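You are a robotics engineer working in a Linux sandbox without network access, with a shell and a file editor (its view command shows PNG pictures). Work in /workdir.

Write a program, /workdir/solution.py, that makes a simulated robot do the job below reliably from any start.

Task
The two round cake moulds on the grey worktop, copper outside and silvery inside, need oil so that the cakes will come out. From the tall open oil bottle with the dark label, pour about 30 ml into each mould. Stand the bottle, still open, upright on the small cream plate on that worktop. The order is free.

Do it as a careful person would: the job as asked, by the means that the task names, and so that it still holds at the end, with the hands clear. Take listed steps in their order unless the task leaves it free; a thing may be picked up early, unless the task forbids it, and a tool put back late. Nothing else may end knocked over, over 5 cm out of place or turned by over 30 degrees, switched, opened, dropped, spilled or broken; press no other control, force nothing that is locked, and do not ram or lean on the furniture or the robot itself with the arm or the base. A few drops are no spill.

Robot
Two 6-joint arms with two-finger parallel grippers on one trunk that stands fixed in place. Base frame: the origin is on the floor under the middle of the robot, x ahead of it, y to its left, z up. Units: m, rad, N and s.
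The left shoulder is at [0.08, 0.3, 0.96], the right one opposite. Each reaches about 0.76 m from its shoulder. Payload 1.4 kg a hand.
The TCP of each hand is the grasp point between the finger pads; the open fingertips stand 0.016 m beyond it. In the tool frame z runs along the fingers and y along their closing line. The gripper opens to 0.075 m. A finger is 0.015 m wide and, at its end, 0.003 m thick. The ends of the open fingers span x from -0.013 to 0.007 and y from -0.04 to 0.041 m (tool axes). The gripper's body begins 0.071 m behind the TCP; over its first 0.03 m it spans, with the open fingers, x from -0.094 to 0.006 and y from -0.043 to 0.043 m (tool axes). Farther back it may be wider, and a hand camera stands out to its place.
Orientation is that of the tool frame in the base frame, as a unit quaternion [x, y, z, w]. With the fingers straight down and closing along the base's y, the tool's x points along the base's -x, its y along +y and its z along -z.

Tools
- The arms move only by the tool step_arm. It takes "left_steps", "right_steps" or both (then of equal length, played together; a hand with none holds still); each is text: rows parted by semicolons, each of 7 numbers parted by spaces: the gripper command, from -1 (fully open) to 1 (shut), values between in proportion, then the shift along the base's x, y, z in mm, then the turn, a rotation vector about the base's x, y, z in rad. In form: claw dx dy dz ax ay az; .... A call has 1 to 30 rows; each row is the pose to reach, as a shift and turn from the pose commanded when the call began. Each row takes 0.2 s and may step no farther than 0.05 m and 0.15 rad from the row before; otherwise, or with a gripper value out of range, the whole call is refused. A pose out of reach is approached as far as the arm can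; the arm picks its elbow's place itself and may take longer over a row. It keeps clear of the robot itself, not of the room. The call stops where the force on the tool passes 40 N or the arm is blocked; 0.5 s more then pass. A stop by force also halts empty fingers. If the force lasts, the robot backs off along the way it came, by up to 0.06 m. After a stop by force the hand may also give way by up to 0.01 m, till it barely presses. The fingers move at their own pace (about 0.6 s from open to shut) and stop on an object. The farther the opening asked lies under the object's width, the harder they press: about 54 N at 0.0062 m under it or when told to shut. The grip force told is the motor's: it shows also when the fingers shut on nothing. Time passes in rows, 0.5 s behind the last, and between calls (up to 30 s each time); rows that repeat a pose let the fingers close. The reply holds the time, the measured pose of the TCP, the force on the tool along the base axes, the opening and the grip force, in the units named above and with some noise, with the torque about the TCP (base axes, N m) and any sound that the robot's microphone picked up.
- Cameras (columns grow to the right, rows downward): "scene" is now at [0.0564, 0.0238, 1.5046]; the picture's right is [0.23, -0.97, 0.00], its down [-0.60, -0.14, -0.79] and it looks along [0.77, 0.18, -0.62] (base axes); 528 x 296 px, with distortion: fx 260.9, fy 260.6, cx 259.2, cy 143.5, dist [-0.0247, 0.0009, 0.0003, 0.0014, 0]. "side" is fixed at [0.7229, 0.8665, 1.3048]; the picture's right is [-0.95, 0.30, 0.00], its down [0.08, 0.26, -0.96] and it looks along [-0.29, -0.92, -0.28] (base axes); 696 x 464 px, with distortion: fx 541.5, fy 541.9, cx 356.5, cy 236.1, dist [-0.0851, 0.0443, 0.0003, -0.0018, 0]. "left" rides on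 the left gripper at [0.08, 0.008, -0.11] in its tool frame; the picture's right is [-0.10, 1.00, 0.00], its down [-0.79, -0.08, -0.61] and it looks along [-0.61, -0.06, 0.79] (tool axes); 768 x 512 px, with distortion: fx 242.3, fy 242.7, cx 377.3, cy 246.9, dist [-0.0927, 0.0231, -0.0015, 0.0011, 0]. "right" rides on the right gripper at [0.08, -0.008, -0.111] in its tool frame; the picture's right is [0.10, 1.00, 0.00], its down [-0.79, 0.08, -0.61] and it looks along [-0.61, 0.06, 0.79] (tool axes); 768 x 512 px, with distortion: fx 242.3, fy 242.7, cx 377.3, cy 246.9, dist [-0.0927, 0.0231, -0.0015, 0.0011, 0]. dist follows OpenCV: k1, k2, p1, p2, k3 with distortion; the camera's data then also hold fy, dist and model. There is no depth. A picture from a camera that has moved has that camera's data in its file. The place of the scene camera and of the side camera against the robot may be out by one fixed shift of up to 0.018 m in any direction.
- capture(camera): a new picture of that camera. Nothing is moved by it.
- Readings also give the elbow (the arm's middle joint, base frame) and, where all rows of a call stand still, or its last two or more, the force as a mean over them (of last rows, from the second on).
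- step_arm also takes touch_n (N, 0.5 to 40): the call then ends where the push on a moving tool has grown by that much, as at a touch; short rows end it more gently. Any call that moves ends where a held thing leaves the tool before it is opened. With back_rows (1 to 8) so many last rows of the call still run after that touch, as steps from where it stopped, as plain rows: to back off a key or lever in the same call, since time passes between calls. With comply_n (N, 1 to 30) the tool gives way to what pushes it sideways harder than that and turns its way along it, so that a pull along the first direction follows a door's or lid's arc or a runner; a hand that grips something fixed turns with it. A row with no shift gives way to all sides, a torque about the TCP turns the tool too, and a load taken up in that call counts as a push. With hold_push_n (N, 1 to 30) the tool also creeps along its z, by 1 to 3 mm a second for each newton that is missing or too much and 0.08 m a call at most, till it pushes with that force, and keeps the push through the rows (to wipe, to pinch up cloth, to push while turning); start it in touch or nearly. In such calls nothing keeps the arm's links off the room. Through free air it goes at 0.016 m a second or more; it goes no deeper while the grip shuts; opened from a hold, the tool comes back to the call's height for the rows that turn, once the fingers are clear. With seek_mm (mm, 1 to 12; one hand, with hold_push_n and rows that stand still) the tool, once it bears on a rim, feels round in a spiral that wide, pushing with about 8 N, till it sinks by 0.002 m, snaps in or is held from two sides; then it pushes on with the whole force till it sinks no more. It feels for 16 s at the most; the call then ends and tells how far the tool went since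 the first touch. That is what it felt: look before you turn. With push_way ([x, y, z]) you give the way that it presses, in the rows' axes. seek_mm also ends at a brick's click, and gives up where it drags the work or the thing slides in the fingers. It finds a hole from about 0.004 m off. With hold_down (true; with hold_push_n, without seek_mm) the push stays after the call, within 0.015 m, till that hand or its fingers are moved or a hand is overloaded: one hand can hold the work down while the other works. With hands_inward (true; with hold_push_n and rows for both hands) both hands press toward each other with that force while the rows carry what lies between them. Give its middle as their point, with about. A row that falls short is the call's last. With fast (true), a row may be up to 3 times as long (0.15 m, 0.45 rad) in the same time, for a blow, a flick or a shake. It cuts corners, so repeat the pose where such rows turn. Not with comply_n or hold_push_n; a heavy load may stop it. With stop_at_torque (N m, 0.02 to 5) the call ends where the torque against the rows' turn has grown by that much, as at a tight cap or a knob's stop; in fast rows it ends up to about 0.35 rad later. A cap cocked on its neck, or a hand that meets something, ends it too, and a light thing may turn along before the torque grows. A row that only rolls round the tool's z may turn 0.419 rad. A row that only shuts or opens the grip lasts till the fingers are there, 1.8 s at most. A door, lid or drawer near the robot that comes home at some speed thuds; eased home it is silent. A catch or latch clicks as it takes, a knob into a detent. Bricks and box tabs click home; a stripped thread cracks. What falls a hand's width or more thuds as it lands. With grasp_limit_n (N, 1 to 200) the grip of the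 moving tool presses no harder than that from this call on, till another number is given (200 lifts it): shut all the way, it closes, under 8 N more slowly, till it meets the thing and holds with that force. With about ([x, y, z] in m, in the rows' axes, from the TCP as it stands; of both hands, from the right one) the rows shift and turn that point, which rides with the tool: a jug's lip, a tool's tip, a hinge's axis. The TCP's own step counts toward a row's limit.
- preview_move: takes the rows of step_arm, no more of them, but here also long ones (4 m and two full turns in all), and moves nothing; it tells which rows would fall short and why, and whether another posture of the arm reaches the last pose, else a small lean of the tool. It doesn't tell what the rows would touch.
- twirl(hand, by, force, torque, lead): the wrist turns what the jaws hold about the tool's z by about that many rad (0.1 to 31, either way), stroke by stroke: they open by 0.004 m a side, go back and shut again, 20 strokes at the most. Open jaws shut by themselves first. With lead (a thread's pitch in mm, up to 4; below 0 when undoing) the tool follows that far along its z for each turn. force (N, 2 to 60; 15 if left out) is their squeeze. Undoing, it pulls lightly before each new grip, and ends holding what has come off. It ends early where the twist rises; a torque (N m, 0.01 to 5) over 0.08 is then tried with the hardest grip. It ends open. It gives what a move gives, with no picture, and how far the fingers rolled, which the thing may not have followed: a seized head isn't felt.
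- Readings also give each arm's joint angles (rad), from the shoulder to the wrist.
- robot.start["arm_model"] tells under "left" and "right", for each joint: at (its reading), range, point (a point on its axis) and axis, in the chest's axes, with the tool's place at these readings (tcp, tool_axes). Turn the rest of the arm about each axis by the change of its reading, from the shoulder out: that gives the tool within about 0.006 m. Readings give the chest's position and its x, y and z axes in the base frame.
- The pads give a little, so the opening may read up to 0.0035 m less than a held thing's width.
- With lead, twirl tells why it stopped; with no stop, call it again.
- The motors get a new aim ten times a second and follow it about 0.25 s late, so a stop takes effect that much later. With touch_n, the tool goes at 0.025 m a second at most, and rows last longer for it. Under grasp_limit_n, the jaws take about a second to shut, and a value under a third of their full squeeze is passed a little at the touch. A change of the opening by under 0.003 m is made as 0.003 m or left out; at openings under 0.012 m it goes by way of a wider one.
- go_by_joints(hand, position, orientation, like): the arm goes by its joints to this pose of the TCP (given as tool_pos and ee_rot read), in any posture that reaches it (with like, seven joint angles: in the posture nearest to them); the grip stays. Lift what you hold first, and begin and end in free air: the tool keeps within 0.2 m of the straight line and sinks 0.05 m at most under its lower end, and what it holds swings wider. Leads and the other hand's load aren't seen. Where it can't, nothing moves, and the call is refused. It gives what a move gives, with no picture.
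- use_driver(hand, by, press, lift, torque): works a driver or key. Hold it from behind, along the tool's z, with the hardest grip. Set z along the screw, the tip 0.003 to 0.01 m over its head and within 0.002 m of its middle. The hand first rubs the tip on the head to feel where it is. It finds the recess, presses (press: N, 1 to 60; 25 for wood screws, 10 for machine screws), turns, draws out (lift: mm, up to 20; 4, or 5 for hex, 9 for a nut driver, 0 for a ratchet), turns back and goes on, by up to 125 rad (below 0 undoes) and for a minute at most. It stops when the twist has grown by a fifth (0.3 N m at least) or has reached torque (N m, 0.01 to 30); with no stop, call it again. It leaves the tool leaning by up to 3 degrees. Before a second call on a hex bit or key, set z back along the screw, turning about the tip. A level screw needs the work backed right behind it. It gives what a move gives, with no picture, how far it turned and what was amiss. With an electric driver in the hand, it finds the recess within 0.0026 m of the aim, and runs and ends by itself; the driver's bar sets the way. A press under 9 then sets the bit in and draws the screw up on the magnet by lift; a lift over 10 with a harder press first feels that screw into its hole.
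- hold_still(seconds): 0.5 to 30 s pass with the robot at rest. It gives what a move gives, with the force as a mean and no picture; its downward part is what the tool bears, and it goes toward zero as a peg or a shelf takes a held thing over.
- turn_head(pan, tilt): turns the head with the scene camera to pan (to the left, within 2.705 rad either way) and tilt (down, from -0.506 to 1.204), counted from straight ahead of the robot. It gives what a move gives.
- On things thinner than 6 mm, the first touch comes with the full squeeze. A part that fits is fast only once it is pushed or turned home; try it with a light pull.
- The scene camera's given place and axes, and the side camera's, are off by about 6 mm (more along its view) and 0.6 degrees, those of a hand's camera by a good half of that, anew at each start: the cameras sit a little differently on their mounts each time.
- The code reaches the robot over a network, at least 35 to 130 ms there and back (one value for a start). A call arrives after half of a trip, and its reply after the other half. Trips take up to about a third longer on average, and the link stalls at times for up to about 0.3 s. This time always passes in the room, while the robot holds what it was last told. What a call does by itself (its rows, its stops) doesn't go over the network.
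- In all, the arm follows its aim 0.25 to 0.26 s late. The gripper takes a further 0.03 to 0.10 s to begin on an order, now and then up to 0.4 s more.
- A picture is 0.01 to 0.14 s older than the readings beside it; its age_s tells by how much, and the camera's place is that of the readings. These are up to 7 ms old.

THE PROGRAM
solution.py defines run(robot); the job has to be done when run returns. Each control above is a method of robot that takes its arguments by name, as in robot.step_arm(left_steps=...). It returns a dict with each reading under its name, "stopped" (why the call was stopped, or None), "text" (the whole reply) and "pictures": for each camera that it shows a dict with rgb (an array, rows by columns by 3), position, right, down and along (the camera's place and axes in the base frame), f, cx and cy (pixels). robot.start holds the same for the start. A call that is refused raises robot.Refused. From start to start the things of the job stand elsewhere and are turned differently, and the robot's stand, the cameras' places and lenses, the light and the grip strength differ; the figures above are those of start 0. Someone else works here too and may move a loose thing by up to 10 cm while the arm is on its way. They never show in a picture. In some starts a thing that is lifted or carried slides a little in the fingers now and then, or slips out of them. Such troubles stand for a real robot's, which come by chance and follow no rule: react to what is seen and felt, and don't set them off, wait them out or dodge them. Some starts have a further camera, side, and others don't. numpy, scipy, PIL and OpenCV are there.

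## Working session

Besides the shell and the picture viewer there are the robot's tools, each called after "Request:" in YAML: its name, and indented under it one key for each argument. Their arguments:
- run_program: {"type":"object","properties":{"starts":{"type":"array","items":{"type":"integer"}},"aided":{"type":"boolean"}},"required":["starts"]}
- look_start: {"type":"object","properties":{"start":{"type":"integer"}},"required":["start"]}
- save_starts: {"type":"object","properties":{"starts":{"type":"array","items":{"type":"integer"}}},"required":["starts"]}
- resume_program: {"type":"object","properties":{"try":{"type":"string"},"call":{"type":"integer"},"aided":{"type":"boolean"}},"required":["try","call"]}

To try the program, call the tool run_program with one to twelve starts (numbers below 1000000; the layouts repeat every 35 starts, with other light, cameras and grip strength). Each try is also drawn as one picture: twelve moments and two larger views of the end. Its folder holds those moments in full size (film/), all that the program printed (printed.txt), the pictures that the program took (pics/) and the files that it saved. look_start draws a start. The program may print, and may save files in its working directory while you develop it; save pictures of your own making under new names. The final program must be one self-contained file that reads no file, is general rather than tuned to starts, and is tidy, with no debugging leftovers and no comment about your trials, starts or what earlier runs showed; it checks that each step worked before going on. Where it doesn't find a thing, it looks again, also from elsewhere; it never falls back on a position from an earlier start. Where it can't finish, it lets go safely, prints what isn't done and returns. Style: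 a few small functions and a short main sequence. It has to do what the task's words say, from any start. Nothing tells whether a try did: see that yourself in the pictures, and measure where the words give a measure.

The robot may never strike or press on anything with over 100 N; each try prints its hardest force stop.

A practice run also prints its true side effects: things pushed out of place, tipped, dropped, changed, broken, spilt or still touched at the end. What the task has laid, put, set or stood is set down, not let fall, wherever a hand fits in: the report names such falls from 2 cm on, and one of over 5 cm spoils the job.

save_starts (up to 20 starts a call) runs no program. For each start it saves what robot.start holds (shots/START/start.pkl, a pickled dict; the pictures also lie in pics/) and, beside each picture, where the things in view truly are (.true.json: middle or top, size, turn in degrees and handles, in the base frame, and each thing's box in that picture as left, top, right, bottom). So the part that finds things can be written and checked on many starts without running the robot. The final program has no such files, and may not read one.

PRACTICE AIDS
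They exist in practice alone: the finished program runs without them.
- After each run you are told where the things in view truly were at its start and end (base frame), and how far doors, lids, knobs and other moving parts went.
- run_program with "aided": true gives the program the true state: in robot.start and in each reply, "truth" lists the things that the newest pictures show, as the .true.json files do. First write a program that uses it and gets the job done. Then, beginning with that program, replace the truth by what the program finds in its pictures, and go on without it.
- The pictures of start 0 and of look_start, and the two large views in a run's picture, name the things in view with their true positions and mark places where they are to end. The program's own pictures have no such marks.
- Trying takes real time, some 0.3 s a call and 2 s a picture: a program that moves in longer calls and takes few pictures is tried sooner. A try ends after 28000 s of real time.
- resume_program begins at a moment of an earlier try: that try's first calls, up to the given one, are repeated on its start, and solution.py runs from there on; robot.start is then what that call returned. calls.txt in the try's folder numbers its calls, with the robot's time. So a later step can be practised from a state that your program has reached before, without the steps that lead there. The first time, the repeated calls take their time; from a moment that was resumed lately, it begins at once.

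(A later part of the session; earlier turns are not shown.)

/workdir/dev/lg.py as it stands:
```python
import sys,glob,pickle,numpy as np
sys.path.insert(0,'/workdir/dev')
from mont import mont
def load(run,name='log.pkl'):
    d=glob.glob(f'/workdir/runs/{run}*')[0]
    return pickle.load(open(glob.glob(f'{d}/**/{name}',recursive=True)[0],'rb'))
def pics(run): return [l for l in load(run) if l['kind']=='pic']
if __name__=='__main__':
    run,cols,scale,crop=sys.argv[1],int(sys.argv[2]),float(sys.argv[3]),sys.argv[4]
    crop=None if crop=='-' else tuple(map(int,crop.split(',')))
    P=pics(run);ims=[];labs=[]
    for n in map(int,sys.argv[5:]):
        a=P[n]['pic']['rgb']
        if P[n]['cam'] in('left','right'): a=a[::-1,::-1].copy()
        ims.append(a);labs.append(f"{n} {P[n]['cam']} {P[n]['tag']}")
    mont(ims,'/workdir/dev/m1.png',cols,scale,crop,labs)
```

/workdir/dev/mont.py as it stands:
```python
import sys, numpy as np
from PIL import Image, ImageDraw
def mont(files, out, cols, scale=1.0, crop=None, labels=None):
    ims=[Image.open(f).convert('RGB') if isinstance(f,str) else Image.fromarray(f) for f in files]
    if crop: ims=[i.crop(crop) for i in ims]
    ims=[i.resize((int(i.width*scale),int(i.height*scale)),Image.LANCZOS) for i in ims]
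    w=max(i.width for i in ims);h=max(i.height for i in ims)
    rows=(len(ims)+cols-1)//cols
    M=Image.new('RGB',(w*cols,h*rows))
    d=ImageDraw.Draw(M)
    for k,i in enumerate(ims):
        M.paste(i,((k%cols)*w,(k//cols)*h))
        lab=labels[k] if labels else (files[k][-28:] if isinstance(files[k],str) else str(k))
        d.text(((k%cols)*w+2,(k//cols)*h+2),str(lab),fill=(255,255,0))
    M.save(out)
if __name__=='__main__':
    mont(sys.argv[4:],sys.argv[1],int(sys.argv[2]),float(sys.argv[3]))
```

```bash
cd /workdir; cat dev/p/b_vision.py; cat dev/t38.py; cat dev/sm.sh; cat dev/t31.py
```

```text
# ---------------------------------------------------------------- pictures

class View:
    """A picture as white-balanced log colours, with its camera's place, axes and lens."""

    def __init__(self, picture):
        self.rgb = np.asarray(picture["rgb"])
        self.at = np.array(picture["position"], float)
        self.axes = Rot.from_matrix(np.transpose([picture[k] for k in ("right", "down", "along")]))
        self.lens = np.array([[picture["f"], 0, picture["cx"]],
                              [0, picture.get("fy", picture["f"]), picture["cy"]], [0, 0, 1]])
        self.dist = np.array(picture.get("dist", np.zeros(5)), float)
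        logs = np.log(self.rgb.astype(np.float32) + 6)
        tint = logs - logs.mean(2, keepdims=True)
        neutral = (self.rgb.min(2) > 45) & (self.rgb.max(2) < 230) & (np.abs(tint).max(2) < 0.15)
        self.colour = logs - (np.median(tint[neutral], axis=0) if neutral.any() else 0)
        self.grey, self.red = self.colour.mean(2), self.colour[..., 0].copy()
        self.warmth = np.clip(self.colour[..., 0] - self.colour[..., 2], 0, None)

    def into(self, p, R):
        """Changes to the frame that has the pose (p, R)."""
        self.at, self.axes = R.inv().apply(self.at - p), R.inv() * self.axes

    def out_of(self, p, R):
        self.at, self.axes = p + R.apply(self.at), R * self.axes

    def rays(self, pixels):
        pixels = np.asarray(pixels, float).reshape(-1, 1, 2)
        flat = cv2.undistortPointsIter(pixels, self.lens, self.dist, None, None, (3, 40, 1e-4))[:, 0]
        return unit(self.axes.apply(np.c_[flat, np.ones(len(flat))]))

    def sample(self, image, points):
        """The image's values where a table of points appears; NaN outside the picture."""
        local = (points - self.at) @ self.axes.as_matrix()
        x, y = np.moveaxis(local[..., :2] / np.maximum(local[..., 2:], 1e-3), -1, 0)
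        k1, k2, p1, p2, k3 = self.dist
        r = np.minimum(x * x + y * y, 9)
        gain = 1 + r * (k1 + r * (k2 + r * k3))
        u = self.lens[0, 0] * (x * gain + 2 * p1 * x * y + p2 * (r + 2 * x * x)) + self.lens[0, 2]
        v = self.lens[1, 1] * (y * gain + 2 * p2 * x * y + p1 * (r + 2 * y * y)) + self.lens[1, 2]
        return cv2.remap(image, u.astype(np.float32), v.astype(np.float32), cv2.INTER_LINEAR,
                         borderValue=(np.nan,) * 3)

    def contrast(self, points, others):
        """How much the colour differs between pairs of points, from 0 to 1, as a mean of each row."""
        change = np.abs(self.sample(self.colour, points) - self.sample(self.colour, others)).mean(-1)
        return np.nan_to_num(np.tanh(change / 0.2)).mean(1)

    def lighter(self, points, others, scale):
        """How much lighter the points are than the others, from -1 to 1."""
        return np.nan_to_num(np.tanh((self.sample(self.grey, points) - self.sample(self.grey, others)) / scale))


def squaring_turn(view, span, from_hand):
    """The turn of the camera, within span degrees, that lays the room's edges along the base axes."""
    lines = cv2.createLineSegmentDetector().detect(cv2.cvtColor(view.rgb, cv2.COLOR_RGB2GRAY))[0]
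    lines = np.zeros((0, 4)) if lines is None else lines[:, 0]
    length = np.linalg.norm(lines[:, :2] - lines[:, 2:], axis=1)
    x, y = (((lines[:, :2] + lines[:, 2:]) / 2 - view.lens[:2, 2]) / view.lens[0, 0]).T
    own = from_hand & (np.abs(x) < np.where(y > -0.2, 0.8, 0.5))
    lines, length = lines[(length > 20) & ~own], length[(length > 20) & ~own]
    if len(lines) < 5:
        return np.zeros(3)
    normals = unit(np.cross(view.rays(lines[:, :2]), view.rays(lines[:, 2:])))
    turns = np.radians(grid(0, [span] * 3, 1))
    misses = np.abs(normals @ Rot.from_rotvec(turns).as_matrix().transpose(0, 2, 1)).min(2)
    turn = turns[np.argmax(np.exp(-(misses / 0.015) ** 2) @ length)]
    damping = (0.012 / np.radians(span)) ** 2
    for scale in (0.012, 0.008, 0.005, 0.005):
        turned = Rot.from_rotvec(turn).apply(normals)
        along = np.eye(3)[np.abs(turned).argmin(1)]
        miss, slope = (turned * along).sum(1), np.cross(turned, along)
        weighted = slope.T * length / 50 / (1 + (miss / scale) ** 2) ** 2
        turn = turn - np.linalg.solve(weighted @ slope + damping * np.eye(3), weighted @ miss + damping * turn)
    return turn


def mount_error(view):
    """How far the hand's camera sits from its given place, by the open fingers (tool frame)."""
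    corners = np.array([[-19, 37.5, -9], [-7, 37.5, 11], [6, 37.5, 16], [6, 39, 16], [6, 43, -8], [6, 52, -35]])
    t = np.r_[np.linspace(0, 1.9, 10), 2.5, np.linspace(3.05, 5, 10)]
    edge = np.stack([np.interp(t, np.arange(6), c / 1000) for c in corners.T], 1)
    out = np.where(t[:, None] < 2, [0, -1, 0], np.where(t[:, None] > 3, [0, 1, 0], [0, 0, 2.5]))
    edge, out = (np.r_[a, a * [1, -1, 1]] for a in (edge, out))
    best = np.zeros(3)
    for half, step in ((0.012, 0.001), (0.0015, 0.00025)):
        shifts, across = grid(best, [half] * 3, step), out * (0.7 * step + 0.0005)
        seen = edge - shifts[:, None]
        best = shifts[view.lighter(seen + across, seen - across, 1).mean(1).argmax()]
    return best


# ---------------------------------------------------------------- things on the worktop

def ring(view, places, radius, z, arc=(-np.pi, np.pi), count=32):
    """Points on a circle over each place; the arc counts from the side that faces the camera."""
    toward = view.at - places
    angle = np.arctan2(toward[:, 1:2], toward[:, :1]) + arc[0] + (np.arange(count) + 0.5) / count * (arc[1] - arc[0])
    return places[:, None] + np.stack([radius * np.cos(angle), radius * np.sin(angle), np.full_like(angle, z)], -1)


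def outline(view, feet, heights, share=1.0, pixels=0.0):
    """Points on both sides of an upright bottle, at a share of its radius and some pixels farther out."""
    away = (feet - view.at) * [1, 1, 0]
    distance = np.linalg.norm(away, axis=1, keepdims=True)
    radius = np.interp(heights, *PROFILE.T)
    radius = radius / np.sqrt(np.maximum(1 - (radius / distance) ** 2, 0.3))
    middle = feet[:, None] + heights[:, None] * UP
    reach = share * radius + pixels * np.linalg.norm(middle - view.at, axis=-1) / view.lens[0, 0]
    side = reach[..., None] * np.cross(away / distance, UP)[:, None]
    return np.concatenate([middle - side, middle + side], 1)


def outline_score(view, feet, heights, out=0.0):
    return view.contrast(*(outline(view, feet, heights, pixels=out + across) for across in (-1.2, 1.2)))


def bottle_score(view, feet):
    """Amber that begins at the foot, a dark label above it and the bottle's outline."""
    def mean(image, *parts):
        values = view.sample(image, np.concatenate(parts, 1))
        return np.nansum(values, 1) / np.maximum(np.isfinite(values).sum(1), 0.3 * values.shape[1])

    r, g, b = np.moveaxis(view.colour, -1, 0)
    amber = np.clip(np.minimum(g - b, 2 * (r - g) + 0.1) / 0.3, 0, 1)
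    amber *= np.clip((1.6 * (g - b) - (r - g)) / 0.15, 0, 1)
    dark = np.clip((np.percentile(view.grey, 60) - 0.5 - view.grey) / 0.5, 0, 1)
    front = (-1.1, 1.1)
    oil = mean(amber, *(ring(view, feet, RADIUS, z, front, 6) for z in (0.009, 0.015, 0.021)))
    oil -= mean(amber, *(ring(view, feet, RADIUS, z, front, 6) for z in (-0.005, -0.012)))
    oil -= mean(amber, *(outline(view, feet, np.array([0.01, 0.02, 0.03]), share) for share in (1.3, 1.6)))
    label = mean(dark, *(outline(view, feet, np.linspace(0.06, 0.18, 10), share) for share in (0.2, 0.5, 0.8)))
    edges = outline_score(view, feet, np.linspace(0.01, 0.33, 33))
    return np.sqrt(np.clip(oil, 0, 1) * np.clip(label, 0, 0.5)) * edges


def mould_score(view, places):
    """A copper wall that faces the camera, a sharp rim and a light floor."""
    def mean(*circle):
        return np.nan_to_num(view.sample(copper, ring(view, places, *circle))).mean(1)

    r, g, b = np.moveaxis(view.colour, -1, 0)
    copper = np.clip((r - g - 0.05) / 0.2, 0, 1) * np.clip((1.3 * (r - g) - (g - b)) / 0.1, 0, 1)
    front, back = (-0.93, 0.93), (1.57, 4.71)
    wall = np.mean([mean(0.044 + 0.44 * z, z, front, 7) for z in (0.012, 0.03, 0.05, 0.068)], 0)
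    elsewhere = np.maximum(mean(0.06, 0, front, 7), mean(0.062, MOULD_HEIGHT))
    rim = view.contrast(*(ring(view, places, radius, MOULD_HEIGHT) for radius in (0.076, 0.085)))
    floor = view.lighter(*(ring(view, places, radius, 0.003, back, 12) for radius in (0.037, 0.047)), 0.3).mean(1)
    return np.sqrt(np.clip(wall - elsewhere, 0, 0.5)) * (rim + 0.5 * np.clip(floor, 0, 1))


def plate_score(view, places):
    """A light, even disc of the plate's size."""
    def circle(radius):
        return ring(view, places, radius, 0.021)

    edge = view.lighter(circle(0.085), circle(0.095), 0.25).mean(1)
    inner = np.concatenate([view.sample(view.grey, circle(radius)) for radius in (0.02, 0.04, 0.07)], 1)
    brim = np.median(view.sample(view.grey, circle(0.082)), axis=1, keepdims=True)
    return np.clip(edge, 0, 1) * np.nan_to_num(np.exp(-((inner - brim) / 0.5) ** 2)).mean(1)


def search(view, score, centre, half, count=1):
    """The best places on the worktop around centre, each with its score."""
    coarse = grid(centre, (*half, 0), 0.005)
    scores, found = score(view, coarse), []
    for _ in range(count):
        fine = grid(coarse[scores.argmax()], (0.007, 0.007, 0), 0.001)
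        fits = score(view, fine)
        found.append((fine[fits.argmax()], fits.max()))
        scores[np.linalg.norm(coarse - found[-1][0], axis=1) < 0.13] = 0
    return found


# ---------------------------------------------------------------- the bottle from close by

COLUMNS = np.arcsin(np.linspace(-0.88, 0.88, 48))


class Cylinder:
    """The bottle's body in a view. Angles round it count from the side that faces the camera."""

    def __init__(self, view, foot, axis):
        self.view, self.foot, self.axis = view, foot, axis
        toward = view.at - foot - axis * ((view.at - foot) @ axis)
        self.front, self.distance = unit(toward), np.linalg.norm(toward)
        self.side, self.pixel = np.cross(axis, self.front), self.distance / view.lens[0, 0]
        dx, dy = RADIUS * np.cos(COLUMNS) - self.distance, RADIUS * np.sin(COLUMNS)
        through = (self.distance ** 2 - RADIUS ** 2) / (dx * dx + dy * dy)
        self.behind = np.arctan2(through * dy, self.distance + through * dx)

    def wall(self, angles, heights, radius=RADIUS):
        out = np.cos(angles)[:, None] * self.front + np.sin(angles)[:, None] * self.side
        return self.foot + radius * out + heights[..., None] * self.axis

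    def cover(self, facing):
        """Which columns show a label with its middle at facing: on the near wall, then on the far one."""
        near, far = (np.cos(a - np.asarray(facing)[..., None]) > np.cos(LABEL_WRAP) for a in (COLUMNS, self.behind))
        return np.concatenate([near, far & ~near], -1) / len(COLUMNS)

    def band(self, image, heights, pixels=0):
        """The image's values for each height and column: on the near wall, then on the far one."""
        return self.view.sample(image, self.wall(np.r_[COLUMNS, self.behind], heights[:, None] + pixels * self.pixel))

    def steps(self, heights):
        """For each height and column: how much lighter it is below than above."""
        red = self.view.red
        fine, wide = (np.tanh((self.band(red, heights, -n) - self.band(red, heights, n)) / 0.7) for n in (0.8, 3))
        return np.nan_to_num(0.6 * fine + 0.4 * wide)

    def foot_edge(self, heights):
        """For each height, the sign that the oil begins there."""
        walls = (self.wall(np.linspace(-1, 1, 16), heights[:, None] + rise, BORE) for rise in (0.005, -0.002))
        above, below = (np.tanh(self.view.sample(self.view.warmth, wall) / 0.5) for wall in walls)
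        return np.nan_to_num(above - below).mean(1)

    def label_edge(self, facing, heights):
        """For each height, the sign that the label begins there. Below a line of its text it is dark again.

        On the far wall the oil's surface looks much like that edge, so there the label's top counts too.
        """
        (near, far), red = np.split(self.cover(facing), 2), self.view.red
        lasts = np.nan_to_num((self.band(red, heights - 0.008) - self.band(red, heights, 3)) / 0.5, nan=1)
        step = self.steps(heights) * np.clip(lasts, 0.2, 1)
        if near.sum() > 0.5 * far.sum():
            return step[:, :len(near)] @ near / near.sum()
        clear = np.clip(1.2 - np.nan_to_num(self.band(self.view.warmth, heights, -3)) / 0.5, 0.3, 1)
        top = -self.steps(heights + LABEL_HIGH - LABEL_LOW)[:, len(near):] @ far
        top = maximum_filter1d(top, int(0.01 / abs(heights[1] - heights[0])))
        return ((step * clear)[:, len(near):] @ far + 0.5 * top) / far.sum()

    def oil_edge(self, up, levels):
        """For each level on the axis, the sign that the oil's surface meets the near wall there."""
        amber, angles = np.tanh(self.view.warmth / 0.8), np.linspace(-1.05, 1.05, 90)
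        rise = (self.wall(angles, np.zeros(1), BORE) - self.foot) @ up / (self.axis @ up)
        line = self.wall(angles, levels[:, None] - rise, BORE + 0.0007)
        across = unit(up - self.front * (up @ self.front))
        fine, wide = (self.view.sample(amber, line - gap * across) - self.view.sample(amber, line + gap * across)
                      for gap in (0.0004, 0.001))
        return (np.nan_to_num(fine) + 0.5 * np.nan_to_num(wide)).mean(1)

    def flank(self, sign, heights):
        """The normal of the plane through the camera and one side of the outline."""
        out, step = sign * self.side / np.sqrt(1 - (RADIUS / self.distance) ** 2), self.pixel / 4
        n, slopes = int(0.006 / step), np.arange(-20, 21)
        shifts, lever = np.arange(-n, n + 60), np.linspace(-0.5, 0.5, len(heights))
        middle = self.foot + heights[:, None] * self.axis
        strip = middle[:, None] + (RADIUS + step * np.arange(-n - 15, n + 75))[:, None] * out
        strip = self.view.sample(self.view.colour, strip)
        edges = np.nan_to_num(np.tanh(np.abs(strip[:, 6:] - strip[:, :-6]).mean(-1) / 0.15))
        columns = shifts + n + 12 + np.rint(np.outer(slopes, lever)).astype(int)[..., None]
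        votes = edges[np.arange(len(heights))[:, None], columns].mean(1)
        beyond = maximum_filter1d(votes, 41, axis=1)[:, 30:2 * n + 30]
        votes = cv2.blur(votes, (3, 1))
        votes = votes[:, :2 * n] - 0.5 * votes[:, 9:2 * n + 9] - 0.5 * beyond
        votes -= 20 * step * (np.abs(shifts[:2 * n]) + np.abs(slopes)[:, None])
        i, k = np.unravel_index(votes.argmax(), votes.shape)
        ends = middle[[0, -1]] + (RADIUS + step * (shifts[k] + slopes[i] * lever[[0, -1]]))[:, None] * out
        return unit(np.cross(*(ends - self.view.at)))

    def refitted(self, low, high):
        """The axis that fits the outline between two heights: its point nearest the origin, and its direction."""
        normals = [self.flank(sign, np.linspace(low, high, 60)) for sign in (-1, 1)]
        axis, old = unit(np.cross(*normals)), self.foot - self.view.at
        axis *= np.sign(axis @ self.axis)
        offsets = [*(RADIUS * np.sign(np.dot(normals, old))), -axis @ self.view.at]
        return self.view.at + np.linalg.solve([*normals, axis], offsets), axis


def fit_standing(view, guess, depths, sides):
    """Fits the bottle at these offsets beyond and beside guess: the best score, foot and label's facing."""
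    first, facings, fits = Cylinder(view, guess, UP), np.radians(np.arange(0, 360, 5)), []
    rises, shifts = np.arange(-0.02, 0.022, 0.0007), np.arange(-0.005, 0.005, 0.0004)
    heights = np.r_[np.linspace(0.012, 0.05, 12), np.linspace(0.06, 0.18, 18), np.linspace(0.19, 0.33, 30)]
    doubt = 0.12 * max(first.distance - 0.09, 0.06)
    for depth, side in product(depths[first.distance + depths > 0.09], sides):
        body = Cylinder(view, guess - depth * first.front + side * first.side, UP)
        low, high = body.steps(LABEL_LOW + rises) - 0.25, -body.steps(LABEL_HIGH + rises) - 0.25
        steps = np.repeat([0.6, 0.1], len(COLUMNS)) * low + 1.4 * high
        marks = steps @ body.cover(facings).T + 0.6 * body.foot_edge(rises)[:, None]
        marks *= np.exp(-(rises[:, None] / doubt) ** 2) * (0.5 + 0.5 * np.exp(-(depth / doubt) ** 2))
        i, k = np.unravel_index(marks.argmax(), marks.shape)
        feet = body.foot + rises[i] * UP + shifts[:, None] * body.side
        foot = feet[[outline_score(view, feet, heights).argmax()]]
        edge, *beyond = (outline_score(view, foot, heights, out)[0] for out in (0, 2.5, 4, 6))
        fits.append((max(marks.max(), 0) * (edge - 0.5 * max(beyond)), foot[0], facings[k]))
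    return max(fits, key=lambda fit: fit[0], default=(0, guess, 0))
import sys,numpy as np
sys.path.insert(0,'/workdir/dev')
from lg import load
np.set_printoptions(precision=1,suppress=True,linewidth=200)
L=load(sys.argv[1])
for i in range(int(sys.argv[2])-1,int(sys.argv[3])):
    l=L[i]
    if l['kind']!='step_arm': continue
    r=l['r']; st=list(l['kw'].values())[0].split(';')
    print(i+1,len(st),'t%.1f'%r['time_s'],r['right_tool_pos'],'q',np.degrees(r['right_joint angles']),'aim-q',np.degrees(l['aim']-r['right_joint angles'])[[0,1,3,4,5,6]] if 'aim' in l else r['stopped'][:18],'F',r['right_wrist_force'],'last',np.array(st[-1].split(),float)[1:]*[1,1,1,57.3,57.3,57.3])
#!/bin/sh
# one-line summaries of all runs with this prefix
for d in /workdir/runs/$1*; do
  echo "$(basename $d) calls $(wc -l < $d/calls.txt): $(grep 'LEFT\|DASH\|TROUBLE\|== pick' $d/trace.txt | awk '/LEFT/{printf "%s ",$3} /DASH/{printf "(%.1f) ",$5} /== pick/{printf "| "} /TROUBLE/{$2="";printf "[%s] ",substr($0,1,70)}')"
  echo "   grips: $(grep 'hold grip' $d/trace.txt | awk '{g=int($4+.5);z=int($6); if(NR==1||(g-a)^2>3||(z-b)^2>5){printf "%s/%s ",g,z;a=g;b=z}}') maxlag $(grep -o 'lag *[0-9]* *[0-9.]*' $d/trace.txt | awk '$3>m{m=$3}END{print m}')"
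done
import sys,glob,os,numpy as np
sys.path.insert(0,'/workdir/dev')
from lg import load
for d in sorted(glob.glob('/workdir/runs/*')):
    run=os.path.basename(d)
    try: L=load(run)
    except Exception as e: continue
    for i,l in enumerate(L):
        r=l.get('r') or {}
        if r.get('stopped'): print(run,i+1,len(l.get('kw',{}).get('right_steps','').split(';')),r['stopped'][:230],r['right_tool_pos'],r['right_opening'])
```

```bash
cd /workdir; python dev/t31.py 2>&1 | tail -50; cat runs/027_start2017/trace.txt | tail -12
```

```text
006_start16 19 1 stopped in row 6 (right hand): the arm was blocked; the commanded pose is now the measured one [0.7058, -0.1981, 1.0378] 0.0601
006_start29 19 1 stopped in row 6 (right hand): the arm was blocked; the commanded pose is now the measured one [0.7105, -0.204, 1.0325] 0.0595
007_start16 2 1 stopped in row 1 (right hand): the arm was blocked; the commanded pose is now the measured one [0.7104, -0.1967, 1.0205] 0.0601
008_start16 11 1 stopped in row 1 (right hand): the arm was blocked; the commanded pose is now the measured one [0.7109, -0.1969, 1.0207] 0.0601
008_start16 34 1 stopped in row 1 (right hand): the arm was blocked; the commanded pose is now the measured one [0.738, -0.1961, 1.0206] 0.0601
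008_start16 49 1 stopped in row 1 (right hand): the arm was blocked; the commanded pose is now the measured one [0.7345, -0.1963, 1.0218] 0.0601
009_start10 3 1 stopped in row 7 (right hand): the arm was blocked; the commanded pose is now the measured one [0.2205, -0.8934, 1.0293] 0.0589
010_start29 3 1 stopped in row 7 (right hand): the arm was blocked; the commanded pose is now the measured one [0.2244, -0.8937, 1.0275] 0.0589
011_start10 3 1 stopped in row 8 (right hand): the arm was blocked; the commanded pose is now the measured one [0.2222, -0.8936, 1.0268] 0.0603
011_start10 4 1 stopped in row 5 (right hand): the arm was blocked; the commanded pose is now the measured one [0.2237, -0.8939, 1.1072] 0.0593
011_start10 5 1 stopped in row 13 (right hand): the arm was blocked; the commanded pose is now the measured one [0.2226, -0.8929, 1.0271] 0.0593
011_start10 6 1 stopped in row 8 (right hand): the arm was blocked; the commanded pose is now the measured one [0.2225, -0.8941, 1.0299] 0.0593
011_start10 7 1 stopped in row 8 (right hand): the arm was blocked; the commanded pose is now the measured one [0.2227, -0.8947, 1.034] 0.0589
011_start10 11 1 stopped in row 9 (right hand): the arm was blocked; the commanded pose is now the measured one [0.2253, -0.8993, 1.0923] 0.0584
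011_start10 13 1 stopped in row 10 (right hand): the arm was blocked; the commanded pose is now the measured one [0.2259, -0.9015, 1.0946] 0.0584
016_start32 22 4 stopped in row 4 (right hand): the arm was blocked; the commanded pose is now the measured one [0.6941, 0.0094, 1.0212] 0.0614
017_start32 22 24 stopped in row 17 (right hand): the held thing left the tool; the commanded pose is now the measured one [0.6851, -0.001, 1.1973] 0.0234
017_start32 168 24 stopped in row 16 (right hand): the held thing left the tool; the commanded pose is now the measured one [0.589, -0.1787, 1.2025] 0.0228
022_start32 54 4 stopped in row 4 (right hand): the arm was blocked; the commanded pose is now the measured one [0.6945, 0.005, 1.0256] 0.0601
026_start2004 21 14 stopped in row 14 (right hand): the arm was blocked; the commanded pose is now the measured one [0.6563, -0.141, 1.0436] 0.0606
026_start2004 22 6 stopped in row 6 (right hand): the arm was blocked; the commanded pose is now the measured one [0.6721, -0.1373, 1.0414] 0.0604
026_start2004 23 19 stopped in row 19 (right hand): the arm was blocked; the commanded pose is now the measured one [0.5186, -0.3894, 1.1125] 0.0604
026_start2004 26 10 stopped in row 10 (right hand): the arm was blocked; the commanded pose is now the measured one [0.5945, -0.2709, 1.046] 0.0604
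026_start2004 29 10 stopped in row 10 (right hand): the arm was blocked; the commanded pose is now the measured one [0.5948, -0.2696, 1.0456] 0.0604
026_start2004 32 10 stopped in row 10 (right hand): the arm was blocked; the commanded pose is now the measured one [0.5971, -0.2728, 1.0459] 0.0604
026_start2004 33 14 stopped in row 14 (right hand): the arm was blocked; the commanded pose is now the measured one [0.5281, -0.3892, 1.126] 0.0604
026_start2004 36 10 stopped in row 10 (right hand): the arm was blocked; the commanded pose is now the measured one [0.5944, -0.2707, 1.0456] 0.0604
026_start2004 37 14 stopped in row 14 (right hand): the arm was blocked; the commanded pose is now the measured one [0.5265, -0.3918, 1.1239] 0.0602
026_start2004 40 10 stopped in row 10 (right hand): the arm was blocked; the commanded pose is now the measured one [0.595, -0.2732, 1.0458] 0.0604
026_start2004 41 14 stopped in row 14 (right hand): the arm was blocked; the commanded pose is now the measured one [0.5295, -0.3924, 1.1316] 0.0602
026_start2004 42 6 stopped in row 6 (right hand): the arm was blocked; the commanded pose is now the measured one [0.5286, -0.3927, 1.1371] 0.0602
026_start2004 43 15 stopped in row 15 (right hand): the arm was blocked; the commanded pose is now the measured one [0.6707, -0.1369, 1.1321] 0.0602
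026_start2017 108 11 stopped in row 11 (right hand): the arm was blocked; the commanded pose is now the measured one [0.559, -0.2365, 1.0419] 0.0597
026_start2017 109 14 stopped in row 14 (right hand): the arm was blocked; the commanded pose is now the measured one [0.4924, -0.3496, 1.1344] 0.0597
027_start2017 21 14 stopped in row 14 (right hand): the arm was blocked; the commanded pose is now the measured one [0.6327, -0.0928, 1.0376] 0.0615
  37.6 c16 move r 0 0.575 -0.104 1.016 err [0.2 0.2 0.4] [-0.2  0.  -0.1] dq [ 0.1  0.  -0.2  0.3  0.2 -0.1] lag  9  1.3 op 75.0
  37.6 c17 look pic 7 bias [ 4.9 -1.5 -1.4]  ([0.657, -0.092, 1.059], 0, [0.89, 1.228])
  37.6    standing e [-23.6   2.6] z 0.8911 phi 0 sc 0.91
  44.1 c18 move r 0 0.584 -0.099 1.015 err [ 0.2 -1.4 -0.6] [ 0.1  0.1 -0.2] dq [-0.1 -0.   0.1  0.1  0.   0.1] lag  9  1.3 op 75.0
  46.3 c19 move r 0 0.636 -0.089 1.013 err [0.4 0.4 1.8] [ 0.2 -0.2  0.2] dq [-0.1 -0.1 -0.1 -0.  -0.3  0. ] lag 11  1.5 op 75.0
  52.2 TROUBLE the right arm was stopped: stopped in row 14 (right hand): the arm was blocked; the commanded pose is now the measured one
  52.2 == lower
  54.0 c22 move r 1 0.636 -0.089 1.003 err [14.5  3.2 30.8] [ 2.1 -5.7 -0.4] dq [-0.2  1.1 -3.3 -3.9  0.2 -0.3] lag 15  1.5 op 61.4
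  56.6 c23 move r 0 0.651 -0.086 1.034 err [  1.1   1.7 -16.3] [-0.7  1.8  0.1] dq [ 0.1  1.5 -0.3  0.7  0.   0.1] lag  7  0.5 op 61.5
  56.6 c24 look pic 8 bias [ 5.5 -1.4 -1.5]  ([0.674, -0.085, 1.06], 2, [0.889, 1.23])
  56.6 == let_go
  62.5 c26 move r 0 0.510 -0.112 1.055 err [10.1  2.8 40.5] [ 2.6 -7.  -0. ] dq [-0.3  0.  -2.4 -5.3 -0.3 -1. ] lag 51  8.8 op 75.0
```

```bash
cd /workdir; python dev/t38.py 027_start2017 19 23; echo; python dev/t38.py 026_start2017 19 26; echo;  python dev/t38.py 026_start2004 19 30; echo; python dev/t38.py 026_start2001 19 26; python - <<'E'
import sys; sys.path.insert(0,'dev')
from lg import load
L=load('027_start2017'); print(L[20]['kw']); print(L[20]['r'])
E
```

```text
19 8 t46.3 [0.6423, -0.0896, 1.0355] q [ 23.1  30.    0.   97.4 -35.4 102.8   2.9] aim-q [-0.1  0.5  0.4  0.5  0.  -0.2] F [0.8, 0.7, 1.9] last [51.9 11.3 -1.5 -0.1 -0.1  0.1]
20 6 t48.3 [0.6414, -0.0899, 1.0334] q [ 23.1  30.    0.   97.6 -35.3 102.9   3. ] aim-q [-0.1  0.5  0.3  0.4 -0.1 -0.2] F [0.1, 0.3, 1.7] last [0. 0. 0. 0. 0. 0.]
21 14 t52.2 [0.6327, -0.0928, 1.0376] q [ 23.1  27.4   0.   91.5 -17.2 102.6   2.9] aim-q stopped in row 14  F [0.8, 0.8, -2.0] last [  1.9   0.5 107.7   3.5  -8.1  -0.1]
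22 6 t54.0 [0.6536, -0.087, 1.055] q [ 23.   32.    0.   95.3 -41.1 103.3   2.6] aim-q [ 0.1 -2.4  2.5 -1.5 -0.3  0.2] F [5.6, 2.2, -4.3] last [ 12.8   3.8  28.6   6.4 -15.6  -0.4]
23 10 t56.6 [0.658, -0.0846, 1.0374] q [ 22.9  32.9   0.   90.  -28.7 102.8   2.9] aim-q [-0.2 -1.   0.7 -0.2 -0.1 -0.2] F [-4.8, -0.9, -4.7] last [ 10.5   1.5 -22.6  -3.5   8.2   0. ]

19 8 t47.2 [0.6425, -0.0892, 1.0341] q [ 23.2  30.2   0.   97.4 -35.5 103.    2.6] aim-q [-0.2  0.6  0.2  0.5 -0.1  0.2] F [1.7, 0.8, 1.2] last [51.9 10.3 -3.4 -0.1  0.1 -0.2]
20 6 t49.1 [0.6426, -0.09, 1.0328] q [ 23.1  30.2   0.   97.4 -35.3 103.1   2.6] aim-q [-0.1  0.6  0.2  0.3 -0.2  0.2] F [-1.2, 0.9, 2.4] last [0. 0. 0. 0. 0. 0.]
21 14 t52.6 [0.6412, -0.0913, 1.081] q [ 23.   26.4   0.   90.3 -23.1 102.8   2.6] aim-q [-0.1 -1.3 -1.3 -6.4  0.2  0.1] F [-4.0, -1.0, -2.6] last [  2.3  -0.7 107.9   3.3  -8.   -0.3]
23 11 t55.8 [0.6433, -0.0918, 1.1474] q [ 22.8  25.1   0.   77.8 -10.  102.4   2.5] aim-q [ 0.1 -1.4 -1.1 -6.   0.4 -0.1] F [-3.7, 0.6, -3.5] last [-2.2 -0.3 64.9 -0.1 -0.4  0.2]
25 7 t58.1 [0.5526, -0.1084, 1.1436] q [ 25.8   5.1   0.  103.5 -15.2 105.4   3.2] aim-q [-0.  -0.8 -1.8 -6.1  0.2 -0.3] F [-2.6, -1.7, -5.2] last [-86.7 -16.5  -5.3   0.5   0.6   0.1]
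26 14 t61.6 [0.5144, -0.1629, 1.1412] q [ 35.    6.3   0.  111.2 -31.2 140.7 -45.3] aim-q [ 0.  -1.1 -1.1 -4.   0.1 -1.3] F [0.7, 1.4, -2.8] last [-43.  -56.7 -22.  -43.5   1.2 -29.3]

19 8 t48.0 [0.6637, -0.1388, 1.0406] q [ 17.1  30.5   0.   95.7 -34.6  99.    3. ] aim-q [-0.2  0.7  0.6  0.2 -0.1 -0.3] F [3.8, 1.4, 0.5] last [52.6  7.4 -2.  -0.  -0.2 -0. ]
20 6 t50.0 [0.6638, -0.1386, 1.0395] q [ 17.1  30.6   0.   95.7 -34.5  98.9   3. ] aim-q [-0.2  0.6  0.6  0.1  0.  -0.3] F [0.3, 0.6, 2.7] last [0. 0. 0. 0. 0. 0.]
21 14 t54.0 [0.6563, -0.141, 1.0436] q [ 17.1  28.4   0.   89.7 -17.6  98.8   2.8] aim-q stopped in row 14  F [0.5, -0.1, -1.3] last [  2.    1.  109.    2.6  -8.5   0.1]
22 6 t56.3 [0.6721, -0.1373, 1.0414] q [ 17.1  32.6   0.   94.5 -37.9  99.1   2.5] aim-q stopped in row 6 ( F [-2.2, -0.7, -1.3] last [ 11.1   1.2  27.9   4.6 -15.6  -0.3]
23 19 t61.5 [0.5186, -0.3894, 1.1125] q [-18.1  -5.9   0.  116.6 -11.7  69.9   0.7] aim-q stopped in row 19  F [0.7, -0.4, -2.2] last [-149.3 -253.2  140.8   -4.9   -4.    -5.8]
24 8 t63.9 [0.5311, -0.3934, 1.1835] q [-18.2  -6.    0.  113.1 -22.   69.4  -0.6] aim-q [ 0.2 -1.9  1.7  0.6  0.2 -0.4] F [-3.5, 1.1, -4.7] last [  4.5  -1.4  70.   -5.9 -13.    0.4]
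26 10 t67.5 [0.5945, -0.2709, 1.046] q [  3.4  11.    0.  115.4 -28.6  91.2   1.2] aim-q stopped in row 10  F [-0.3, 0.9, -1.1] last [ 76.1 118.9 -99.6   6.4   5.6   0.2]
27 14 t71.2 [0.531, -0.3925, 1.1687] q [-18.1  -5.7   0.  113.8 -20.4  69.6   1.2] aim-q [ 0.1 -2.3  1.  -1.  -0.  -2.2] F [-2.7, 1.1, -6.8] last [ -71.6 -119.7  136.8   -3.2  -12.3    0.4]
29 10 t74.8 [0.5948, -0.2696, 1.0456] q [  3.5  11.1   0.  115.4 -28.8  91.2   1.6] aim-q stopped in row 10  F [-0.2, -0.8, -2.0] last [ 74.7 118.7 -84.5   3.8   3.    0. ]
30 14 t78.4 [0.5278, -0.3903, 1.1657] q [-17.9  -6.4   0.  114.6 -19.9  69.8   1.1] aim-q [-0.  -1.6  0.2 -1.6 -0.  -2.1] F [-2.5, 1.1, -4.4] last [ -72.  -120.1  137.    -3.5  -12.2    0.3]

19 8 t47.8 [0.5997, -0.1374, 1.0218] q [ 18.6  19.5   0.  113.1 -37.4  96.2  -0.2] aim-q [-0.2  0.6  0.3  0.5 -0.2 -0.2] F [-0.1, 0.6, 2.3] last [52.1 10.8 -2.1 -0.  -0.  -0. ]
20 6 t49.8 [0.5996, -0.1377, 1.0211] q [ 18.6  19.5   0.  113.1 -37.3  96.3  -0.2] aim-q [-0.2  0.6  0.3  0.4 -0.3 -0.2] F [-1.8, 0.1, 1.3] last [0. 0. 0. 0. 0. 0.]
21 14 t53.3 [0.5986, -0.1391, 1.0713] q [ 18.5  14.8   0.  105.8 -24.3  96.1  -0.3] aim-q [-0.1 -1.  -1.  -6.5  0.1 -0. ] F [0.1, 1.7, -1.8] last [  4.8   1.4 105.7   2.8  -8.4  -0.1]
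23 11 t56.6 [0.5994, -0.1392, 1.13] q [ 18.5  12.7   0.   95.  -11.4  96.4  -0.4] aim-q [-0.1 -1.3 -1.2 -6.8  0.1 -0. ] F [-5.4, -2.0, -6.1] last [-1.3 -1.6 62.9  0.1 -0.7 -0.3]
25 6 t58.9 [0.5112, -0.157, 1.1259] q [ 20.7  -6.5   0.  115.8 -12.4  98.7  -0.1] aim-q [-0.2 -1.1 -1.6 -6.6 -0.2 -0. ] F [2.3, 2.4, -2.0] last [-87.2 -16.9  -5.1   0.2   0.6   0.1]
26 14 t62.4 [0.5264, -0.2114, 1.1348] q [ 27.1   2.7   0.  116.1 -30.5 130.5 -48.8] aim-q [-0.2 -1.2 -1.2 -5.  -0.1 -1.2] F [0.2, 0.7, -2.7] last [  9.9 -58.1  -6.3 -44.8  -3.6 -28.2]
{'right_steps': '1.00000 0.88222 0.13540 9.27513 0.01186 -0.02497 -0.00085;1.00000 1.93110 0.56362 19.90159 0.02405 -0.05365 -0.00093;1.00000 2.73982 0.88985 30.57321 0.03625 -0.08233 -0.00101;1.00000 3.30719 1.11358 41.28251 0.04845 -0.11102 -0.00109;1.00000 3.63225 1.23440 52.02198 0.06065 -0.13970 -0.00117;1.00000 3.02122 0.97490 77.34896 0.07504 -0.17352 -0.00114;1.00000 1.34672 0.26376 102.77984 0.08943 -0.20735 -0.00112;1.00000 0.31463 -0.17456 113.99475 0.08951 -0.20754 -0.00112;1.00000 -0.73165 -0.61891 125.18362 0.08958 -0.20771 -0.00112;1.00000 -1.79126 -1.06891 136.34482 0.08965 -0.20786 -0.00112;1.00000 -2.86331 -1.52420 147.47678 0.08970 -0.20800 -0.00112;1.00000 -2.86331 -1.52420 147.47678 0.08970 -0.20800 -0.00112;1.00000 -2.86331 -1.52420 147.47678 0.08970 -0.20800 -0.00112;1.00000 1.91349 0.50446 107.65736 0.06101 -0.14054 -0.00117'}
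{'stopped': 'stopped in row 14 (right hand): the arm was blocked; the commanded pose is now the measured one', 'time_s': 52.2, 'left_tool_pos': [0.2558, 0.4567, 0.9664], 'left_ee_rot': [-0.001, 1.0, -0.014, -0.006], 'left_wrist_force': [1.5, 0.0, -0.6], 'left_ft_torque': [0.0, -0.01, -0.04], 'left_opening': 0.075, 'left_grasp_force': 0.1, 'left_joint angles': [-0.588, 0.08, 0.0, 1.798, 1.29, 1.553, -0.588], 'left_elbow': [0.094, 0.3229, 1.2229], 'right_tool_pos': [0.6327, -0.0928, 1.0376], 'right_ee_rot': [-0.067, 0.771, 0.058, 0.631], 'right_wrist_force': [0.8, 0.8, -2.0], 'right_ft_torque': [0.05, -0.02, -0.03], 'right_opening': 0.0615, 'right_grasp_force': 52.0, 'right_joint angles': [0.403, 0.478, 0.0, 1.597, -0.3, 1.791, 0.051], 'right_elbow': [0.19, -0.2447, 1.1941], "right joints allow a turn about the tool's z of": [1.92, -2.094], 'chest position': [0.0002, -0.0, 0.9599], 'chest axes': [[1.0, 0.0, -0.0001], [0.0, 1.0, 0.0], [0.0001, 0.0, 1.0]], 'head pan, tilt': [0.0, 0.721], 'stops so far': 1, 'stopped in row 14 (right hand)': 'the arm was blocked; the commanded pose is now the measured one', 'pictures': {}}
```

```bash
cd /workdir; for d in runs/026_* runs/025_* runs/020_*; do echo "$(basename $d) $(grep -o 'lag *[0-9]* *[0-9.]*' $d/trace.txt | awk '$3>m{m=$3;a=$2}$2>n{n=$2;b=$3}END{print "maxang",m,"(",a,") maxpos",n,"(",b,")"}')"; done; grep -n 'move\|TROUBLE\|==' runs/026_start2017/trace.txt | sed -n 12,100p | cut -c1-170
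```

```text
026_start2001 maxang 9.3 ( 50 ) maxpos 50 ( 9.2 )
026_start2004 maxang 9.3 ( 29 ) maxpos 29 ( 9.3 )
026_start2007 maxang 8.5 ( 45 ) maxpos 45 ( 8.5 )
026_start2010 maxang 9.7 ( 55 ) maxpos 55 ( 9.7 )
026_start2012 maxang 8.7 ( 47 ) maxpos 49 ( 8.5 )
026_start2015 maxang 9.0 ( 52 ) maxpos 52 ( 9.0 )
026_start2017 maxang 8.9 ( 50 ) maxpos 50 ( 8.9 )
026_start2020 maxang 9.2 ( 48 ) maxpos 48 ( 8.7 )
026_start2023 maxang 9.5 ( 53 ) maxpos 53 ( 9.5 )
026_start2025 maxang 9.2 ( 53 ) maxpos 53 ( 9.2 )
026_start2029 maxang 9.3 ( 53 ) maxpos 53 ( 9.3 )
026_start2033 maxang 8.7 ( 51 ) maxpos 51 ( 8.7 )
025_start1075 maxang 8.4 ( 44 ) maxpos 45 ( 8.0 )
025_start11 maxang 10.1 ( 66 ) maxpos 66 ( 10.1 )
025_start26 maxang 9.2 ( 53 ) maxpos 53 ( 9.1 )
025_start32 maxang 10.9 ( 73 ) maxpos 73 ( 10.9 )
025_start46 maxang 9.9 ( 66 ) maxpos 66 ( 9.9 )
025_start67 maxang 9.9 ( 60 ) maxpos 60 ( 9.9 )
020_start1001 maxang 9.7 ( 56 ) maxpos 56 ( 9.7 )
020_start1013 maxang 9.2 ( 51 ) maxpos 51 ( 9.2 )
020_start1027 maxang 8.3 ( 45 ) maxpos 45 ( 8.3 )
020_start1044 maxang 8.8 ( 48 ) maxpos 48 ( 8.8 )
020_start1052 maxang 9.1 ( 47 ) maxpos 47 ( 9.1 )
020_start1066 maxang 9.3 ( 52 ) maxpos 52 ( 9.3 )
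020_start1075 maxang 8.7 ( 48 ) maxpos 48 ( 8.7 )
020_start1089 maxang 8.5 ( 47 ) maxpos 47 ( 8.5 )
020_start1093 maxang 9.1 ( 54 ) maxpos 54 ( 9.1 )
020_start1104 maxang 8.6 ( 48 ) maxpos 48 ( 8.6 )
27:  45.0 c18 move r 0 0.585 -0.099 1.015 err [0.3 0.  2. ] [ 0.  -0.3  0.3] dq [-0.1 -0.1 -0.  -0.1 -0.4 -0.1] lag 11  1.5 op 75.0
28:  47.2 c19 move r 0 0.637 -0.089 1.013 err [-0.6 -0.3 -0.4] [-0.3 -0.  -0.1] dq [ 0.1 -0.1  0.2 -0.   0.2 -0.3] lag 10  1.3 op 75.0
29:  52.6 c21 move r 1 0.637 -0.090 1.067 err [-1.6 -1.1 -6.6] [-0.5  1.2  0.2] dq [-0.1  0.   0.3  1.  -0.3 -0. ] lag 50  8.9 op 61.5
33:  55.8 c23 move r 1 0.637 -0.090 1.130 err [ 0.3 -1.7 -5.2] [-0.2  0.9  0.1] dq [-0.3  0.2  0.1  0.6 -0.4  0.1] lag 49  8.5 op 61.5
37:  58.1 c25 move r 1 0.549 -0.108 1.130 err [-2.3 -1.6 -8.3] [-0.3  1.3 -0. ] dq [-0.1 -0.1  0.8  0.8 -0.2  0.3] lag 47  8.6 op 61.5
38:  61.6 c26 move r 1 0.512 -0.163 1.130 err [ 1.8  0.6 -2.8] [-0.2  0.3 -0. ] dq [-0.1  0.5 -0.2  0.  -0.   0. ] lag 27  5.2 op 61.5
43:  64.2 c28 move r 1 0.511 -0.164 1.130 err [-1.7 -0.4  1.1] [-0.1  0.1  0. ] dq [ 0.1 -0.4  0.1  0.5  0.1 -0. ] lag 27  5.6 op 61.5
49:  67.4 c30 move r 1 0.526 -0.160 1.065 err [ 0.2  2.  -3.4] [-0.7  0.6  0.2] dq [ 0.2  0.4  0.   0.3 -0.1 -0.3] lag 25  5.2 op 61.5
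53:  69.1 c32 move r 1 0.526 -0.160 1.065 err [-0.6 -0.8  0.6] [-0.4  0.1 -0.1] dq [-0.  -0.2  0.2 -0.   0.  -0.4] lag 24  5.3 op 61.5
56:  76.1 c36 move r 1 0.506 -0.171 1.130 err [ 0.6 -0.1  4.2] [ 0.9 -0.7 -0.3] dq [-0.   0.  -0.6 -0.2  0.3  0.5] lag 24  5.0 op 61.5
61:  78.7 c38 move r 1 0.505 -0.170 1.130 err [ 0.2  0.4 -2.8] [-0.   0.3  0. ] dq [ 0.   0.2  0.2 -0.  -0.   0.2] lag 30  5.9 op 61.5
67:  81.9 c40 move r 1 0.520 -0.166 1.065 err [ 1.   0.8 -0.8] [-0.8  0.4  0.2] dq [-0.   0.2 -0.1  0.3 -0.3 -0.6] lag 24  5.3 op 61.2
71:  83.6 c42 move r 1 0.518 -0.166 1.065 err [ 0.2 -0.7  0.8] [-0.4  0.4  0.1] dq [-0.1 -0.4  0.1  0.7 -0.3 -0.1] lag 23  5.6 op 61.2
74:  90.7 c46 move r 1 0.504 -0.169 1.130 err [-0.   1.3  6.1] [ 1.  -1.1 -0.4] dq [ 0.2  0.1 -0.7 -0.6  0.6  0.2] lag 21  4.9 op 61.2
79:  93.5 c48 move r 1 0.504 -0.169 1.130 err [-0.5 -0.4 -1.6] [ 0.2 -0.3  0.2] dq [-0.1 -0.1  0.7 -0.9 -0.3  0.1] lag 26  5.3 op 61.2
85:  96.8 c50 move r 1 0.519 -0.165 1.065 err [ 1.  -0.5 -3. ] [-0.7  0.7 -0.2] dq [-0.1  0.3 -0.1  0.6  0.  -0.2] lag 23  5.2 op 61.2
89:  98.5 c52 move r 1 0.519 -0.165 1.065 err [-0.1 -0.5  0.4] [-0.  -0.2 -0.1] dq [-0.   0.1  0.  -0.3  0.1 -0.2] lag 22  4.8 op 61.2
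92: 105.3 c56 move r 1 0.506 -0.170 1.130 err [-0.8 -0.7  1.2] [ 0.3 -0.   0.1] dq [-0.1 -0.4  0.1  0.4 -0.1  0.3] lag 25  5.6 op 61.2
97: 107.9 c58 move r 1 0.506 -0.170 1.130 err [-0.1  0.7 -3.9] [-0.4  0.5  0. ] dq [ 0.1  0.3  0.3 -0.   0.1 -0.1] lag 31  6.5 op 61.2
103: 111.2 c60 move r 1 0.521 -0.166 1.065 err [0.4 0.1 0.3] [ 0.1 -0.3  0.2] dq [-0.1  0.1  0.  -0.5 -0.3 -0. ] lag 23  4.8 op 61.2
107: 112.9 c62 move r 1 0.521 -0.166 1.065 err [0.2 0.6 0.1] [-0.   0.1 -0.1] dq [ 0.1  0.1 -0.2  0.2  0.1 -0. ] lag 23  5.0 op 61.2
110: 119.6 c66 move r 1 0.506 -0.169 1.130 err [0.7 1.  3.4] [ 0.3 -0.4 -0.1] dq [ 0.1  0.1 -0.7  0.1  0.2 -0. ] lag 24  5.4 op 61.2
115: 122.2 c68 move r 1 0.506 -0.169 1.130 err [ 0.1 -0.6 -2. ] [0.1 0.1 0. ] dq [-0.1  0.   0.3 -0.1 -0.1  0.2] lag 29  5.9 op 61.2
121: 125.8 c70 move r 1 0.531 0.010 1.130 err [-2.1 -0.5  3.7] [ 0.4 -0.3 -0.2] dq [ 0.2 -0.4 -0.1 -0.   0.4  0. ] lag 22  4.2 op 61.2
126: 128.4 c72 move r 1 0.531 0.010 1.130 err [-0.6  0.5 -3.9] [-0.3  0.4  0.3] dq [ 0.1 -0.1  0.7  0.2 -0.2  0.3] lag 28  5.1 op 61.2
132: 131.6 c74 move r 1 0.542 0.019 1.065 err [1.8 0.3 0.6] [-0.3  0.1 -0. ] dq [-0.1  0.3 -0.6  0.6 -0.1 -0.2] lag 23  4.2 op 61.2
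136: 133.4 c76 move r 1 0.543 0.018 1.065 err [ 0.6  0.2 -3. ] [-0.5  0.3  0.2] dq [-0.   0.1  0.3  0.1 -0.2 -0.1] lag 26  4.6 op 61.2
139: 140.3 c80 move r 1 0.524 0.006 1.130 err [-0.7 -2.1  2.9] [ 0.4 -0.5 -0.2] dq [-0.1 -0.4  0.4 -0.8  0.1 -0.3] lag 23  4.6 op 61.2
144: 142.9 c82 move r 1 0.525 0.006 1.130 err [ 0.1  0.9 -1.4] [-0.   0.2  0.1] dq [ 0.   0.1 -0.1  0.3 -0.   0.3] lag 27  5.2 op 61.2
150: 146.2 c84 move r 1 0.537 0.015 1.065 err [-0.2  1.7  3. ] [ 0.1 -0.2  0. ] dq [ 0.1  0.1 -0.7 -0.   0.1 -0.4] lag 21  3.9 op 61.2
154: 147.9 c86 move r 1 0.536 0.014 1.065 err [-1.3 -0.3 -2.1] [-0.6  0.2  0.3] dq [ 0.1 -0.2  1.  -0.7 -0.2 -0.5] lag 24  4.4 op 61.2
157: 154.9 c90 move r 1 0.526 0.009 1.130 err [ 0.5 -0.7  8. ] [ 1.2 -0.7 -0.2] dq [-0.1 -0.1 -1.2  0.4  0.2  0.4] lag 17  3.9 op 61.2
162: 157.7 c92 move r 1 0.527 0.009 1.130 err [-0.2  0.  -0.9] [ 0.1 -0.1  0.1] dq [ 0.  -0.   0.3 -0.3 -0.1  0.1] lag 22  4.4 op 61.2
168: 160.9 c94 move r 1 0.539 0.018 1.065 err [-0.3  0.9 -2.4] [-0.6  0.3 -0. ] dq [ 0.1  0.3  0.   0.   0.  -0.4] lag 21  3.9 op 61.2
172: 162.7 c96 move r 1 0.539 0.017 1.065 err [ 0.6 -1.  -3.1] [-0.2  0.3  0.2] dq [-0.1 -0.2  0.7  0.4 -0.3  0.6] lag 23  4.1 op 61.2
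175: 169.5 c100 move r 1 0.525 0.005 1.130 err [-0.6  0.8  0.5] [ 0.1 -0.1 -0.3] dq [ 0.1  0.3 -0.5 -0.2  0.4 -0.3] lag 24  4.8 op 60.5
180: 172.3 c102 move r 1 0.524 0.006 1.130 err [ 1.  -0.4  4.6] [ 1.  -0.6 -0. ] dq [-0.1 -0.1 -0.6 -0.1 -0.1  0.5] lag 20  4.0 op 60.5
185: 175.1 c104 move r 1 0.524 0.007 1.130 err [ 0.5  0.  -2.7] [-0.4  0.5  0. ] dq [-0.   0.1  0.1  0.7 -0.   0.3] lag 23  4.3 op 60.5
191: 175.1 == stand_on_plate
192: 179.1 c106 move r 1 0.491 -0.350 1.127 err [ 1.1 -0.3  1.8] [-0.1 -0.5 -0.2] dq [ 0.1  0.1  0.  -0.6  0.3  0. ] lag 38  7.6 op 59.7
194: 182.9 TROUBLE the right arm was stopped: stopped in row 11 (right hand): the arm was blocked; the commanded pose is now the measured one
195: 182.9 == recover
196: 182.9 == stand_on_plate
197: 187.0 TROUBLE the right arm was stopped: stopped in row 14 (right hand): the arm was blocked; the commanded pose is now the measured one
198: 187.0 == recover
199: 187.0 == stand_on_plate
200: 189.0 c110 move r 1 0.480 -0.352 1.127 err [11.9 -3.  38.7] [-1.5 -8.2  0.6] dq [-0.5  0.7 -1.6 -7.5 -1.1  0.3] lag  7  0.8 op 59.7
202: 192.0 c112 move r 1 0.560 -0.238 1.055 err [-3.1  0.6 -0.8] [-0.   0.4 -0.3] dq [ 0.3 -0.6  0.4  0.5  0.5  0.1] lag 45  8.6 op 59.7
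204: 193.7 c114 move r 1 0.560 -0.238 1.040 err [ 0.2 -1.2  1.6] [ 0.  -0.4 -0.2] dq [-0.1 -0.1  0.1 -0.3  0.  -0. ] lag 42  8.1 op 59.7
205: 193.7 == lower
206: 195.2 c115 move r 1 0.560 -0.238 1.026 err [-0.1  1.1 -1.2] [-0.1  0.5  0.3] dq [ 0.1  0.1 -0.3  0.7 -0.2 -0. ] lag 44  8.7 op 59.7
207: 196.6 c116 move r 1 0.560 -0.238 1.014 err [ 1.7 -1.6  4. ] [ 0.1 -0.7 -0.5] dq [-0.1 -0.  -0.3 -0.4  0.4  0.1] lag 38  7.5 op 59.7
208: 198.2 c117 move r 1 0.560 -0.238 1.002 err [ 4.  -1.  14.9] [ 0.3 -2.5 -0.4] dq [-0.1 -0.5 -0.7 -1.2  0.3 -0. ] lag 27  5.7 op 59.7
209: 200.6 c118 move r 0 0.564 -0.239 1.017 err [ 1.1 -0.3 -0.4] [-0.   0.5 -0.5] dq [ 0.1  0.2 -0.7  1.   0.6  0.1] lag  9  0.9 op 59.7
211: 200.6 == let_go
212: 206.5 c121 move r 0 0.415 -0.253 1.030 err [-0.9 -0.6 -1.9] [-0.2  0.8 -0.4] dq [ 0.2 -0.  -0.3  1.1  0.7  0.1] lag  6  0.7 op 74.6
213: 207.9 c122 move r 0 0.401 -0.253 1.031 err [-0.7 -0.3 -3. ] [-0.1  0.9 -0.7] dq [ 0.5  0.1 -0.2  0.9  1.2  0.2] lag  5  0.8 op 74.6
216: 216.9 c124 move r 0 0.330 -0.400 1.100 err [-1.2 -1.9  0.1] [ 0.1 -0.1 -0. ] dq [-0.7  0.3 -0.3  0.8 -0.5 -0.9] lag  3  0.9 op 74.6
```

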